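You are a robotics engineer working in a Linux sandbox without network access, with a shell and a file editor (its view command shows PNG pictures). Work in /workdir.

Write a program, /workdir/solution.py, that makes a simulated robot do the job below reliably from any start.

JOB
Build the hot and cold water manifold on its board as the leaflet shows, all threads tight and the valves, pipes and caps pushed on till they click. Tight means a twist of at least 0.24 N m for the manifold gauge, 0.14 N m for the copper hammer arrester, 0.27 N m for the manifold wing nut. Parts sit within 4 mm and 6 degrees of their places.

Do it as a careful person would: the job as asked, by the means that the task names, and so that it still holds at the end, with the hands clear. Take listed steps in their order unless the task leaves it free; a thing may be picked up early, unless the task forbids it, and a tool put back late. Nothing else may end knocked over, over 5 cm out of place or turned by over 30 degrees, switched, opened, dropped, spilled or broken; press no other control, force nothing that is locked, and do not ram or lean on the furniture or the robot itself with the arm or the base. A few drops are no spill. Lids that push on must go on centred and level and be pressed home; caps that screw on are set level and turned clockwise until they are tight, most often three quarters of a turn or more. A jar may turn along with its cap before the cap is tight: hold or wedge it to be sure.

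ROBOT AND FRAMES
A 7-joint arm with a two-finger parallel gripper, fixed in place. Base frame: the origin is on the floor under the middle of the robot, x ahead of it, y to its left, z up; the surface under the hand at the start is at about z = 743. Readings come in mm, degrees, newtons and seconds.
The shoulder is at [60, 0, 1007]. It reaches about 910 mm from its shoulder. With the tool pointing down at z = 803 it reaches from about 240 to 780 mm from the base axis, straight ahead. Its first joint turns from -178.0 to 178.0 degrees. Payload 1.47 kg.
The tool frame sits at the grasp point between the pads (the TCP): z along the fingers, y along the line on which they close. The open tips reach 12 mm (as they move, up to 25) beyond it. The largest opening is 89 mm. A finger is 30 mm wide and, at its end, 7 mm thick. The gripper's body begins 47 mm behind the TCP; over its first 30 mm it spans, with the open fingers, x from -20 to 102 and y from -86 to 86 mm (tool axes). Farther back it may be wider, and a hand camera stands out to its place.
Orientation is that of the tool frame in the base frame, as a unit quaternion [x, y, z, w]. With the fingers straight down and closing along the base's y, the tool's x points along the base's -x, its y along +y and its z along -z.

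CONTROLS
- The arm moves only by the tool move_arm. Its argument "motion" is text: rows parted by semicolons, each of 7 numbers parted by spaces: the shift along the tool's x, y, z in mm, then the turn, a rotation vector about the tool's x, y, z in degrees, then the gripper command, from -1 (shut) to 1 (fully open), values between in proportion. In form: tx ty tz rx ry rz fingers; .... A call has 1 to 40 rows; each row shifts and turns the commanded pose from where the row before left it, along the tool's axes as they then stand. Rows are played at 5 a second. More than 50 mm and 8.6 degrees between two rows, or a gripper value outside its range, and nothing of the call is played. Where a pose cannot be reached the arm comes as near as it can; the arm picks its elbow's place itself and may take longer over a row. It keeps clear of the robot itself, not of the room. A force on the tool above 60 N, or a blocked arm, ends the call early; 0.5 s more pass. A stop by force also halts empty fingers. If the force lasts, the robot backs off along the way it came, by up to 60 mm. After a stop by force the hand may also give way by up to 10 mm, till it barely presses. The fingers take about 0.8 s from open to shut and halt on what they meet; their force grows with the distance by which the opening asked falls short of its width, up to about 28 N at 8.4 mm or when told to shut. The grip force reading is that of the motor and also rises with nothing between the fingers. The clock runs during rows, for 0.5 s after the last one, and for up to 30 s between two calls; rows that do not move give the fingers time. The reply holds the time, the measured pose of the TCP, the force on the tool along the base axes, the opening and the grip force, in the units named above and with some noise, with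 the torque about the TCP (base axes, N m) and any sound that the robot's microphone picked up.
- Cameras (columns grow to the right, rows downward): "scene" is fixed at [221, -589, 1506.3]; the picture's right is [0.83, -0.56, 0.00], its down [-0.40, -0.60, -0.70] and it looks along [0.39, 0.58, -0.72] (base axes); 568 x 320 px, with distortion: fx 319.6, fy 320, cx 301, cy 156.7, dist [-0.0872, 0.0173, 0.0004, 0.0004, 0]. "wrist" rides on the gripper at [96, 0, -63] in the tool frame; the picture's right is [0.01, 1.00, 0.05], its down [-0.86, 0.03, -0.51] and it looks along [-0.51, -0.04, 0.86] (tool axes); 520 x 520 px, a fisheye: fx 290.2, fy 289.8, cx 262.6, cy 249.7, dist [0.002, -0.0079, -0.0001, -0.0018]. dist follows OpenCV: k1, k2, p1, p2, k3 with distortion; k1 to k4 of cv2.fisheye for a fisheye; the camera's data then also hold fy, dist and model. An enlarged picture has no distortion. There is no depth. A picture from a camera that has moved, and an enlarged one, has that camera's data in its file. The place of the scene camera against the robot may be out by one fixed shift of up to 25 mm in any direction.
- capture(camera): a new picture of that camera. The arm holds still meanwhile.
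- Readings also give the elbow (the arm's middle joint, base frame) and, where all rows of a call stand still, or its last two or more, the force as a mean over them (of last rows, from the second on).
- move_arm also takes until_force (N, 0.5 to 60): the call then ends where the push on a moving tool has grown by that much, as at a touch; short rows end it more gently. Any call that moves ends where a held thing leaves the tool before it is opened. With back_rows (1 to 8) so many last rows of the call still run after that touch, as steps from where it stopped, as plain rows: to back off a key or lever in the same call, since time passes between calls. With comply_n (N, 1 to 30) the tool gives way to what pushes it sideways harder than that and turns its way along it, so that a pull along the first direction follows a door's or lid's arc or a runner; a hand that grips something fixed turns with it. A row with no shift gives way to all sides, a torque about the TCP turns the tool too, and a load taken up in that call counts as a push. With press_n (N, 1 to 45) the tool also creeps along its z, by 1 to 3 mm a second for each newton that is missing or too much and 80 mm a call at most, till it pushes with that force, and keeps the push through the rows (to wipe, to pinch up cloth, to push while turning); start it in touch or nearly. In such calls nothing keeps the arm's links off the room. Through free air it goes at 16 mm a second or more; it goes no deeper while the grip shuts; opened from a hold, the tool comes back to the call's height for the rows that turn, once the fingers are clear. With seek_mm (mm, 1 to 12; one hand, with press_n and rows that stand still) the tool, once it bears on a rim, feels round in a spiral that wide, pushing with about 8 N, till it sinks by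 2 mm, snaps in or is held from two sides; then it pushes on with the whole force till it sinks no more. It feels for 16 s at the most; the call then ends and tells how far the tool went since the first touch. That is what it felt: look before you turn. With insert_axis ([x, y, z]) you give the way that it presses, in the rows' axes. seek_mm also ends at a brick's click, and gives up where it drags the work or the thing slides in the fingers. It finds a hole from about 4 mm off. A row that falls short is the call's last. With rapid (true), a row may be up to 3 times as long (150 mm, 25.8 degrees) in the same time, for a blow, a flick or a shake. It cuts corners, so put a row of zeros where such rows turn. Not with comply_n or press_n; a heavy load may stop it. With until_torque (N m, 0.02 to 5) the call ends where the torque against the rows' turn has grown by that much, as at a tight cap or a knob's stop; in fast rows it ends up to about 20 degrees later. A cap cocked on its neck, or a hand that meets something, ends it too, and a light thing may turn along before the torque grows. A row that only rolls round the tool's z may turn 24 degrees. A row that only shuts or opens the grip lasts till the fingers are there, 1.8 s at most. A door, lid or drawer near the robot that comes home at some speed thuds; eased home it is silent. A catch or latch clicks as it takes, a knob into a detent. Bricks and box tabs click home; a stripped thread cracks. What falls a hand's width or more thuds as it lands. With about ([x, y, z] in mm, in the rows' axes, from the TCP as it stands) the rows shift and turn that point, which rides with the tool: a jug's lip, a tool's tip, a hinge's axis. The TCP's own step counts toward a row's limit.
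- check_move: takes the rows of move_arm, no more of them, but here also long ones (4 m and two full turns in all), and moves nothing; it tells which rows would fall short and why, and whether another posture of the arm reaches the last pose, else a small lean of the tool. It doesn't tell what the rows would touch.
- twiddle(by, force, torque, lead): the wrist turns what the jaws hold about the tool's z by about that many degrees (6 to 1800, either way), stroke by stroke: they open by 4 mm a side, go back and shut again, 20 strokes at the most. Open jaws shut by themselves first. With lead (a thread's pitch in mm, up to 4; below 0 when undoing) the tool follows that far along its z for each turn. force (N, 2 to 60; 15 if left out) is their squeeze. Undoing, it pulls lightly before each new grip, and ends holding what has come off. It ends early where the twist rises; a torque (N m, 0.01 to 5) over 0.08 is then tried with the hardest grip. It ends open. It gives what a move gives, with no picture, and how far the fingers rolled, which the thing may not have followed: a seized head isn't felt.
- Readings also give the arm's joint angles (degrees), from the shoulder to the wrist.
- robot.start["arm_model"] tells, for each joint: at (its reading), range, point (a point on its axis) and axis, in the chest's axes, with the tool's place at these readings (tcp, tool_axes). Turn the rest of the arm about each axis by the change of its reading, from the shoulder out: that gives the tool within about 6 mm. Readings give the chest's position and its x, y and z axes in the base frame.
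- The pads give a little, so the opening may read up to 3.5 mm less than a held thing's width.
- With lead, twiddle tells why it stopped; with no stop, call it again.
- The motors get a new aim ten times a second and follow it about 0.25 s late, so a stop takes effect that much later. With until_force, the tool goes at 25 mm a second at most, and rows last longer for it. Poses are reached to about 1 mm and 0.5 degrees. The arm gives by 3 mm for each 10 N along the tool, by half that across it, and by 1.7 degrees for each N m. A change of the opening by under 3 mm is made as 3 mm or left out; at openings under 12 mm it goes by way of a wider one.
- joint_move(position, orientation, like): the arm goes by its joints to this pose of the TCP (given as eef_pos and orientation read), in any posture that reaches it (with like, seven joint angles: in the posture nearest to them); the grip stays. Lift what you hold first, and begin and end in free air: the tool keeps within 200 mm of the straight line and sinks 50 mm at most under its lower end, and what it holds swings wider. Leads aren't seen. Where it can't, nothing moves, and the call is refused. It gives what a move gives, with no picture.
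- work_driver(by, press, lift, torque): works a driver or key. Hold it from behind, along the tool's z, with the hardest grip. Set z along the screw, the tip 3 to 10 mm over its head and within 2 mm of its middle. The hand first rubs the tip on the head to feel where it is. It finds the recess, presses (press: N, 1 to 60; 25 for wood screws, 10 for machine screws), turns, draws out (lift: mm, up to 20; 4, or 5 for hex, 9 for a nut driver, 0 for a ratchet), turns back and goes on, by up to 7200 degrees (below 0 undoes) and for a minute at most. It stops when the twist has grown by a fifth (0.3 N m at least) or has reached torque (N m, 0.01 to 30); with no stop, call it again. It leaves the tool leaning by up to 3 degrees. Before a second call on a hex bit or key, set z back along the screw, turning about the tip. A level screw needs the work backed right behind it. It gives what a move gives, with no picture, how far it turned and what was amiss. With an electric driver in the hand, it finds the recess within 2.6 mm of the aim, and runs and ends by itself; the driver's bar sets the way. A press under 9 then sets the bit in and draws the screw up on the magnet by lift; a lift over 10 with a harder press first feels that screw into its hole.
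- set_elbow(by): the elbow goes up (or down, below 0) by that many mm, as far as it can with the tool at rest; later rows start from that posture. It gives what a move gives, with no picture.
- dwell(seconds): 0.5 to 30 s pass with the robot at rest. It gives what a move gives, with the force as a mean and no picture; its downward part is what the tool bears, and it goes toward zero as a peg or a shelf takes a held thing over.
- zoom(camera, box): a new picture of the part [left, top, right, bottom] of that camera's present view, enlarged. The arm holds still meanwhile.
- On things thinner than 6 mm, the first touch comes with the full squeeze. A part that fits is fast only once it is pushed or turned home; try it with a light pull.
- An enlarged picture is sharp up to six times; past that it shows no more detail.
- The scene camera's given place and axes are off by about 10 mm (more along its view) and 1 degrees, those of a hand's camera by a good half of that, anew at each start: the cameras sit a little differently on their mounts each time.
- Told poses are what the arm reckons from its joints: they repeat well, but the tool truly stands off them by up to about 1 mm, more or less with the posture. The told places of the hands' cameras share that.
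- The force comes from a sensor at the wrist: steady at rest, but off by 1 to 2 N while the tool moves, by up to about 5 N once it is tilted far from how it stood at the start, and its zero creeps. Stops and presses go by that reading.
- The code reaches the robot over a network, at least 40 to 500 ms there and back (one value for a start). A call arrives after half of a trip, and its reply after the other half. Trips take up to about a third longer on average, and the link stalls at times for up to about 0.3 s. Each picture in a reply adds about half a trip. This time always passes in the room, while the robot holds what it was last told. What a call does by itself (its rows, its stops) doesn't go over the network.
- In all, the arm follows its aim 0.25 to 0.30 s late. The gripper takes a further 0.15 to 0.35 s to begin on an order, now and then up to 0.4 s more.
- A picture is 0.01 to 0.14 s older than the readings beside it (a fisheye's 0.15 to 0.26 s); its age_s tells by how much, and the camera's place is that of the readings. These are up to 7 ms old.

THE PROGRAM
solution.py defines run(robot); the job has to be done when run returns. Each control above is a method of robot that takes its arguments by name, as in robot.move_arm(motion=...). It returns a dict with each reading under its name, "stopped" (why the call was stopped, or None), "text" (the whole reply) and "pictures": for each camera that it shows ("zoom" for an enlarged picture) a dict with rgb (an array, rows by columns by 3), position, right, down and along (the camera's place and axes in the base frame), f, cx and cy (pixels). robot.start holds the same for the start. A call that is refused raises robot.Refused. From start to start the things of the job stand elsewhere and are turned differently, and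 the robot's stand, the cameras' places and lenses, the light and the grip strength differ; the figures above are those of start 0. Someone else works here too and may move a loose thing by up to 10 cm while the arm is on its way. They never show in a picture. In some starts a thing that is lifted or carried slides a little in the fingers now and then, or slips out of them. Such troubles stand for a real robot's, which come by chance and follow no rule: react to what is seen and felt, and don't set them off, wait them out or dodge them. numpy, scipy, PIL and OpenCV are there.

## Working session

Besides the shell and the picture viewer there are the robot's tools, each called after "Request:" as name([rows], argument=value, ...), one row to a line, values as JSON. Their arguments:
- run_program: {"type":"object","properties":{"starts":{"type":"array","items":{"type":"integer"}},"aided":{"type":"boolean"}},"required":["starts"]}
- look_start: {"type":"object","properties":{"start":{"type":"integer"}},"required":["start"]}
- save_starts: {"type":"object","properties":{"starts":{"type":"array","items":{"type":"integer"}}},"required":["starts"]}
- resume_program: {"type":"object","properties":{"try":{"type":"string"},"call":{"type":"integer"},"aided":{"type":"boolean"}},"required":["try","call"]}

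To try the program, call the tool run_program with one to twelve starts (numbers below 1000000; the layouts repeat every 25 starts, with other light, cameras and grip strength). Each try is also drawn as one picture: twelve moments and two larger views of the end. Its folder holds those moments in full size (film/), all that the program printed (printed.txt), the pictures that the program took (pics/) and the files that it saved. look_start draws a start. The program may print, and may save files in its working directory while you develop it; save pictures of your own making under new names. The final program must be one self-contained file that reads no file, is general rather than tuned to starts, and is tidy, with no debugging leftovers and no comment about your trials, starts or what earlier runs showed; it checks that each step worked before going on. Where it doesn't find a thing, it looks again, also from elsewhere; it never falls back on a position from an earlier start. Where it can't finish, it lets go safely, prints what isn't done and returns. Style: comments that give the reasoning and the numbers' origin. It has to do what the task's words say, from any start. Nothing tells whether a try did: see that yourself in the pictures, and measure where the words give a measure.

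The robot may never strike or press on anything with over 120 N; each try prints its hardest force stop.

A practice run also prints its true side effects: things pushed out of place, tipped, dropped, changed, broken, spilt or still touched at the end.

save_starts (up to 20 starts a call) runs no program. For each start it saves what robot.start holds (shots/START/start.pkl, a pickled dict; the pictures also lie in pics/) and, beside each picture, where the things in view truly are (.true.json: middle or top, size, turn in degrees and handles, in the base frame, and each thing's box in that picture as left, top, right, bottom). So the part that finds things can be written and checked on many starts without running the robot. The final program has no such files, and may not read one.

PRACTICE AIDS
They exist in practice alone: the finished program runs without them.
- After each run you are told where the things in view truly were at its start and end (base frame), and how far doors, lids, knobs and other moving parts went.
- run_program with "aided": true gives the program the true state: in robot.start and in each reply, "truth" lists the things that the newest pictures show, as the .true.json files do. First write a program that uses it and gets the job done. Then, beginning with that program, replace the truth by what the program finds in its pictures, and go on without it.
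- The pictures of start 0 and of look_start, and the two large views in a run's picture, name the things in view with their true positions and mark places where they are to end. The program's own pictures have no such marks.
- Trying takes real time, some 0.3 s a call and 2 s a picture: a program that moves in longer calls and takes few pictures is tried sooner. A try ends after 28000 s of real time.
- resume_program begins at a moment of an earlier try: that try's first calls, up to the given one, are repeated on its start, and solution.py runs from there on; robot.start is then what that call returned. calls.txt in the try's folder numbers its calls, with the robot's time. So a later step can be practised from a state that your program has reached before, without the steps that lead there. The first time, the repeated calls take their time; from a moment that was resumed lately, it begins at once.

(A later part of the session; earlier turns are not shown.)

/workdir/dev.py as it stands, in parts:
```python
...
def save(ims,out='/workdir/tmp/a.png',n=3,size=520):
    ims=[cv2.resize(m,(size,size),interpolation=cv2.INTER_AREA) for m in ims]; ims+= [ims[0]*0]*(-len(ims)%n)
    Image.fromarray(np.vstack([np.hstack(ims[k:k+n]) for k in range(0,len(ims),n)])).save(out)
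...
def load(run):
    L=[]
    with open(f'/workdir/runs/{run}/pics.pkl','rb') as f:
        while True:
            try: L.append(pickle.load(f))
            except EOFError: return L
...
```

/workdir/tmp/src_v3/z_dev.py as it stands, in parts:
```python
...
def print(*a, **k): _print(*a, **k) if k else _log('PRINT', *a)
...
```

View /workdir/tmp/end_montage_2.png

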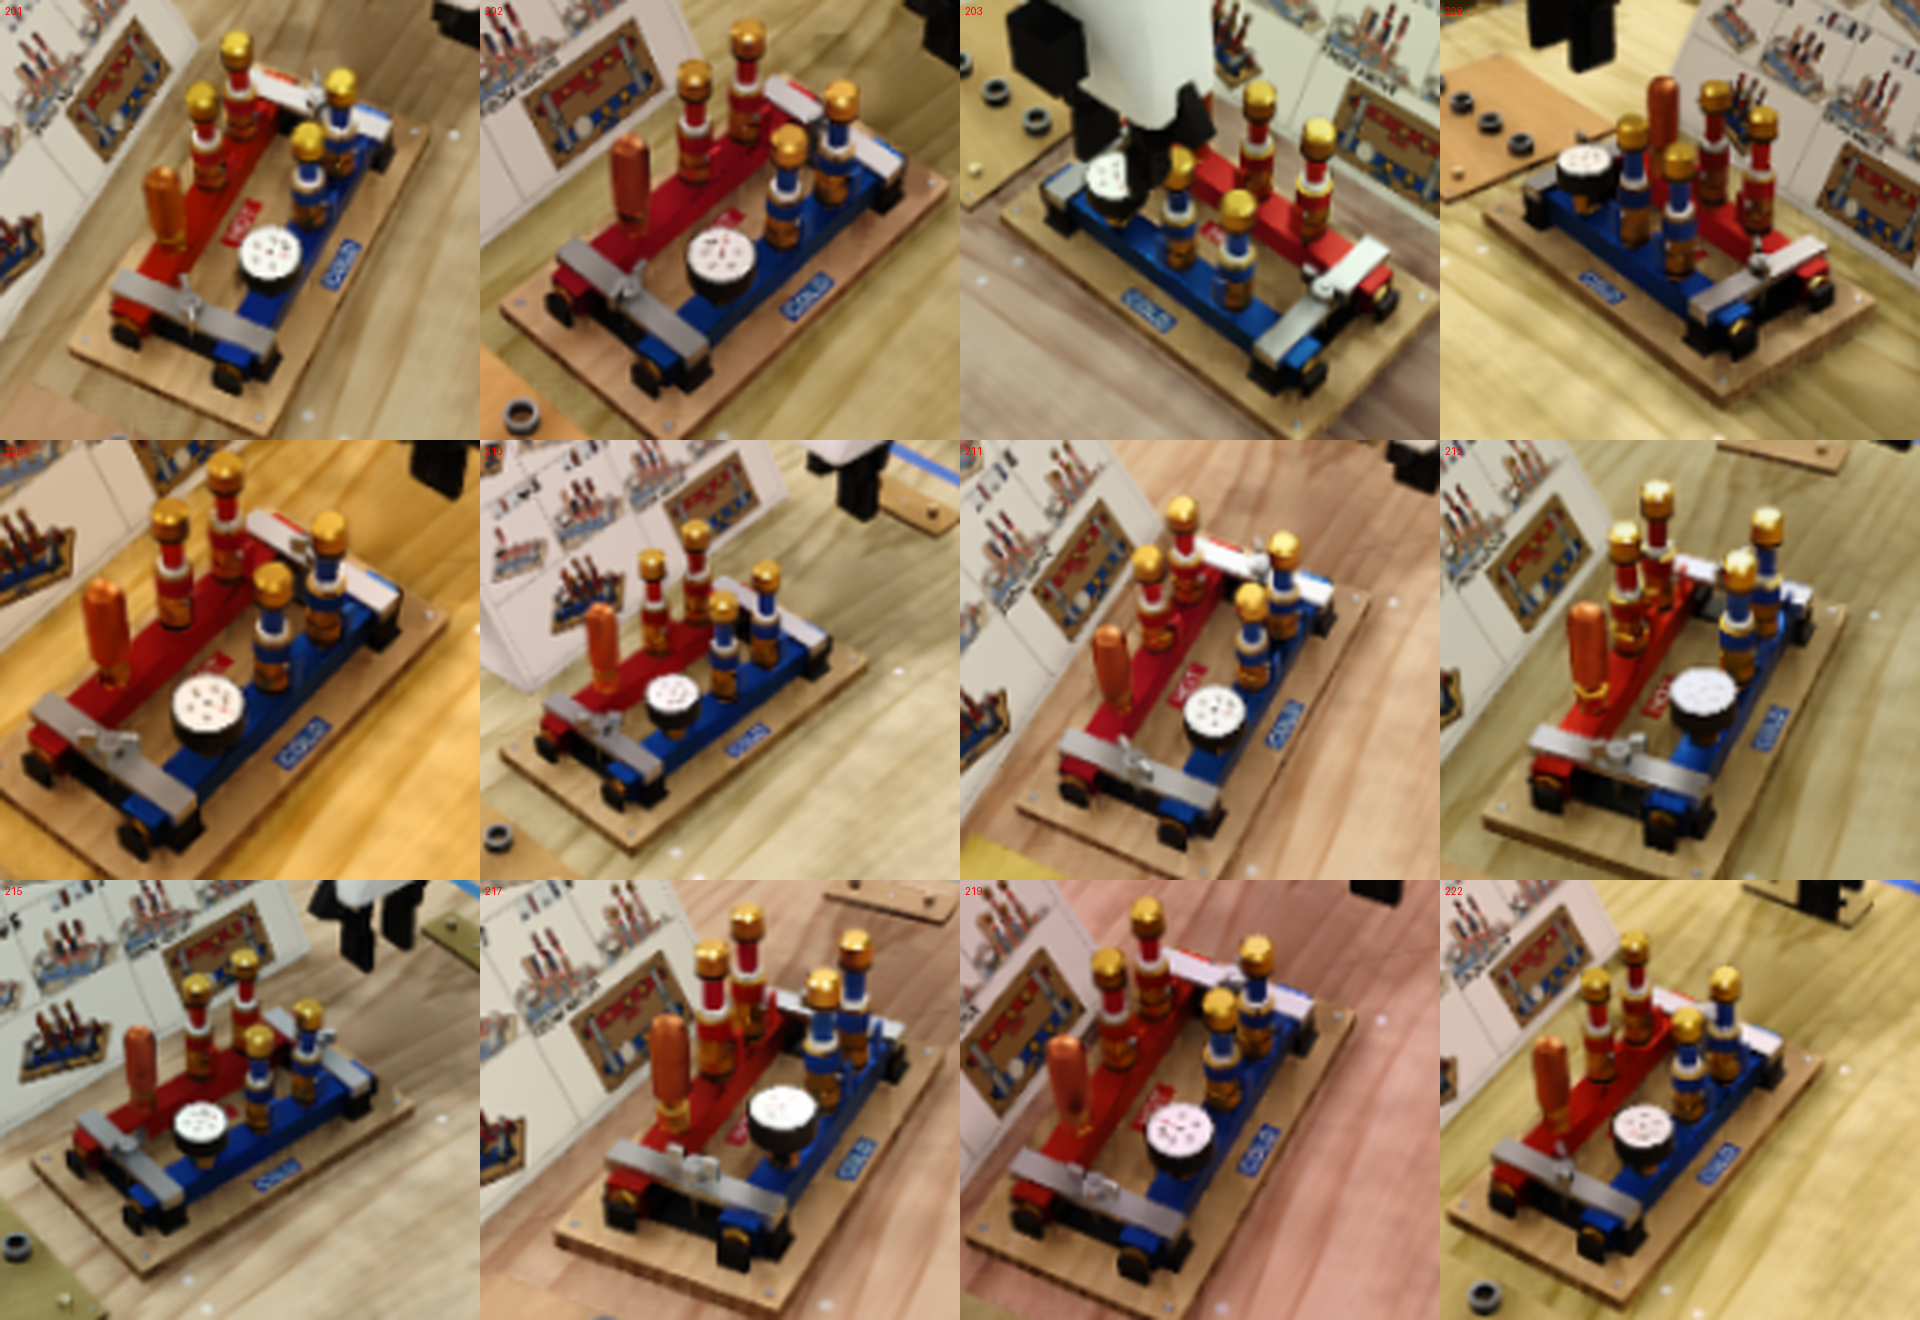

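```bash
cd /workdir && ls tmp | grep -i -E "leaf" ; ls | head -60; ls shots | wc -l; python3 - <<'E'
import json,glob
f=sorted(glob.glob('shots/0/pics/*.true.json'))
print(f)
for x in f:
    t=json.load(open(x))
    for o in (t if isinstance(t,list) else t.get('things',t)):
        s=json.dumps(o)
        if 'leaf' in s: print(s[:400])
E
```

```text
base.py
build.py
cat.py
cf.py
dev.py
ed.py
exp.py
hand0.py
hv.py
lg.sh
m1.py
m2.py
m3.py
m4.py
m5.py
meas.py
mont.py
ov.py
pics
runs
sh.py
shapefit.py
shots
solution.py
src
src_016
st.py
start0
t1.py
t10.py
t11.py
t12.py
t13.py
t14.py
t15.py
t16.py
t17.py
t18.py
t19.py
t2.py
t20.py
t21.py
t3.py
t4.py
t5.py
t6.py
t7.py
t8.py
t9.py
t_cal.py
t_cal2.py
t_leaf.py
t_zoom.py
tmp
vis0.py
15
['shots/0/pics/000_scene.true.json', 'shots/0/pics/000_wrist.true.json']
```

```bash
cd /workdir && cat t_leaf.py; ls runs | head -40; ls tmp | head -80
```

```text
from vis0 import *
import json
from PIL import Image
def ld(p,fix=np.zeros(6)):
    j=json.load(open(p+'.json')); j['rgb']=np.array(Image.open(p+'.png').convert('RGB')); return View(j,fix)
print(json.load(open('runs/002_start0/pics/003_wrist.json')))
fix=np.load('tmp/fix0.npy')[:6]
w=ld('runs/002_start0/pics/003_wrist',fix); z=ld('runs/002_start0/pics/001_zoom')
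print(w.hit(np.array([[(540-426)/.75,158/.75],[(722-426)/.75,163/.75]]),743))
print(z.hit(np.array([[304,318],[145,172.]]),743))
b=z.hit(np.array([[304,318],[145,172.]]),743); e=(b[1]-b[0]); e/=np.linalg.norm(e)
for uv,p in (((418,143),b[0]),((219,11),b[1])):
    r=z.ray(np.array(uv,float)); t=((p-z.p)@e)/(r@e); print(z.p+r*t-p)
ims=[]
for s in range(8):
    d=pickle.load(open(f'shots/{s}/start.pkl','rb'))['pictures']['scene']
    ims.append(cv2.resize(d['rgb'][10:270,170:470],None,fx=1.5,fy=1.5,interpolation=cv2.INTER_CUBIC))
Image.fromarray(np.vstack([np.hstack(ims[:4]),np.hstack(ims[4:])])).save('tmp/a.png')
002_start0
003_start0
004_start0
004_start1
004_start6
005_start0
006_start0
007_start0
008_start0
009_start0
010_start0
011_start0
012_start0
013_start0
015_start0
015_start10
015_start11
015_start12
015_start13
015_start14
015_start3
015_start4
015_start8
016_start0
016_start13
017_start1
018_start0
018_start1
018_start13
018_start2
018_start3
018_start4
019_start0
019_start13
019_start2
019_start3
019_start4
019_start5
019_start6
019_start7
a.png
b.png
b1.png
b2.png
b3.png
b4.png
ba.png
body.py
bp.png
c.png
cal0.pkl
cal1.pkl
cal10.pkl
cal11.pkl
cal12.pkl
cal13.pkl
cal14.pkl
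cal3.pkl
cal4.pkl
cal6.pkl
cal8.pkl
e1.py
end_montage_0.png
end_montage_1.png
end_montage_2.png
final_v1.py
final_v2.py
final_v3.py
fix0.npy
fix1.npy
fix6.npy
o.txt
o1
o1.txt
o2
o2.txt
s.txt
src_before5
src_before6
src_v2
src_v3
x.py
y.py
```

```bash
cd /workdir && md5sum solution.py && python3 - <<'E'
from PIL import Image, ImageDraw
import glob
ds=sorted(glob.glob('runs/034_start*'))
for d in ds[:2]:
    fs=sorted(glob.glob(d+'/pics/0[0-2]*.png'))
    print(d,[f.split('/')[-1] for f in fs])
M=Image.new('RGB',(480*4,440*3))
c={'201':(205,160),'202':(225,120),'203':(385,140),'208':(375,140),'209':(228,135),'210':(245,140),'211':(205,165),'212':(225,150),'215':(255,150),'217':(225,160),'219':(185,145),'222':(215,150)}
for i,d in enumerate(ds):
    im=Image.open(sorted(glob.glob(d+'/film/11_*'))[0]).convert('RGB')
    x,y=c[d[-3:]]
    im=im.crop((x-108,y-99,x+108,y+99)).resize((480,440),Image.LANCZOS)
    ImageDraw.Draw(im).text((5,5),d[-3:],fill=(255,0,0))
    M.paste(im,((i%4)*480,(i//4)*440))
M.save('tmp/leaflets.png')
E
```

```text
ada32cbd59cb418a9bbcbf76b1598401  solution.py
runs/034_start201 ['000_scene.png', '000_wrist.png', '008_wrist.png', '014_wrist.png', '015_zoom.png', '016_zoom.png', '022_wrist.png', '023_zoom.png', '024_zoom.png']
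runs/034_start202 ['000_scene.png', '000_wrist.png', '008_wrist.png', '014_wrist.png', '015_zoom.png', '016_zoom.png', '022_wrist.png', '023_zoom.png', '024_wrist.png']
```

View /workdir/tmp/leaflets.png

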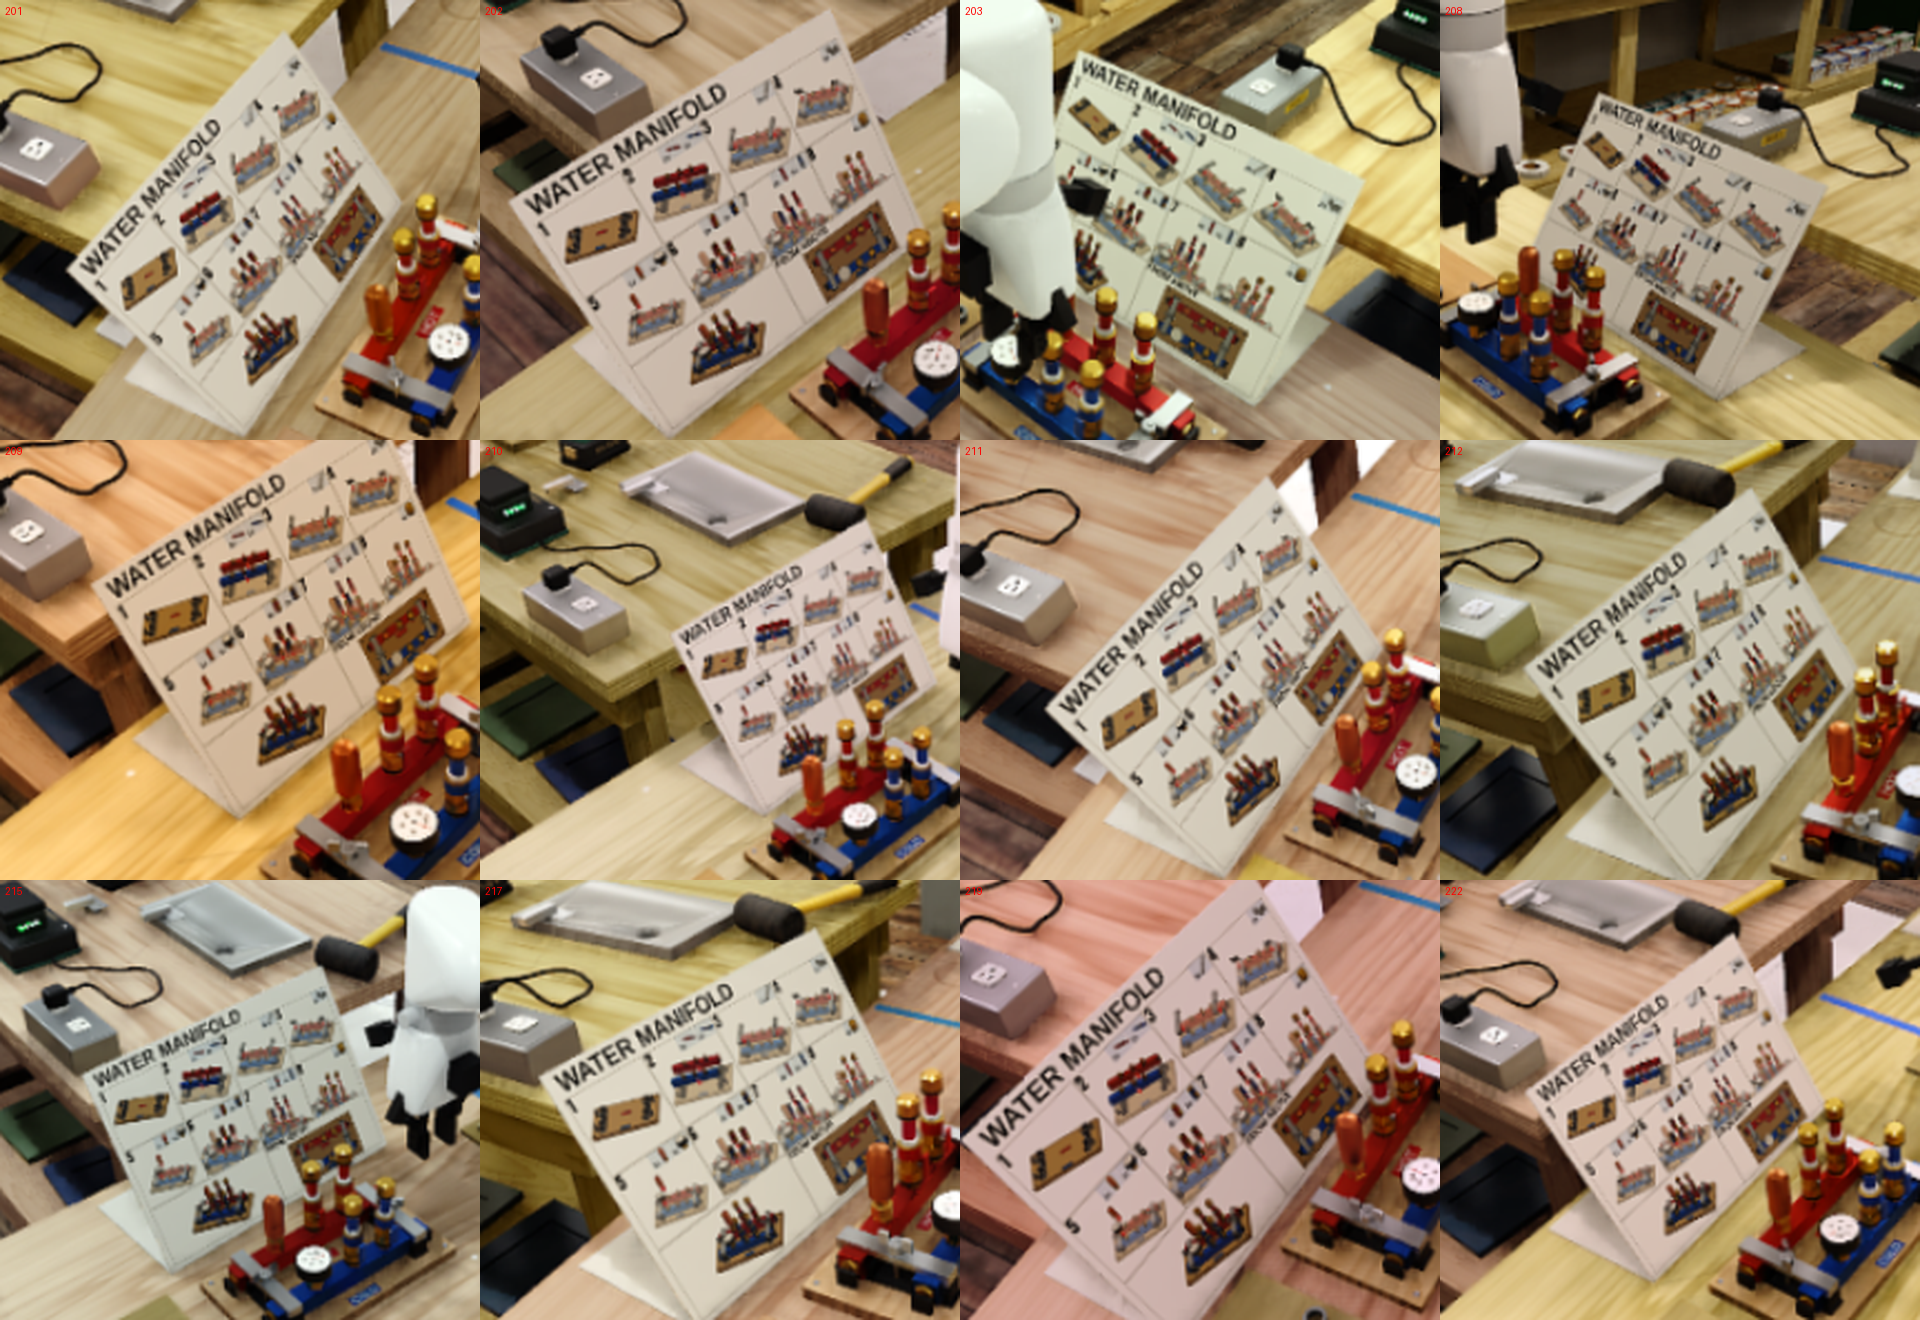

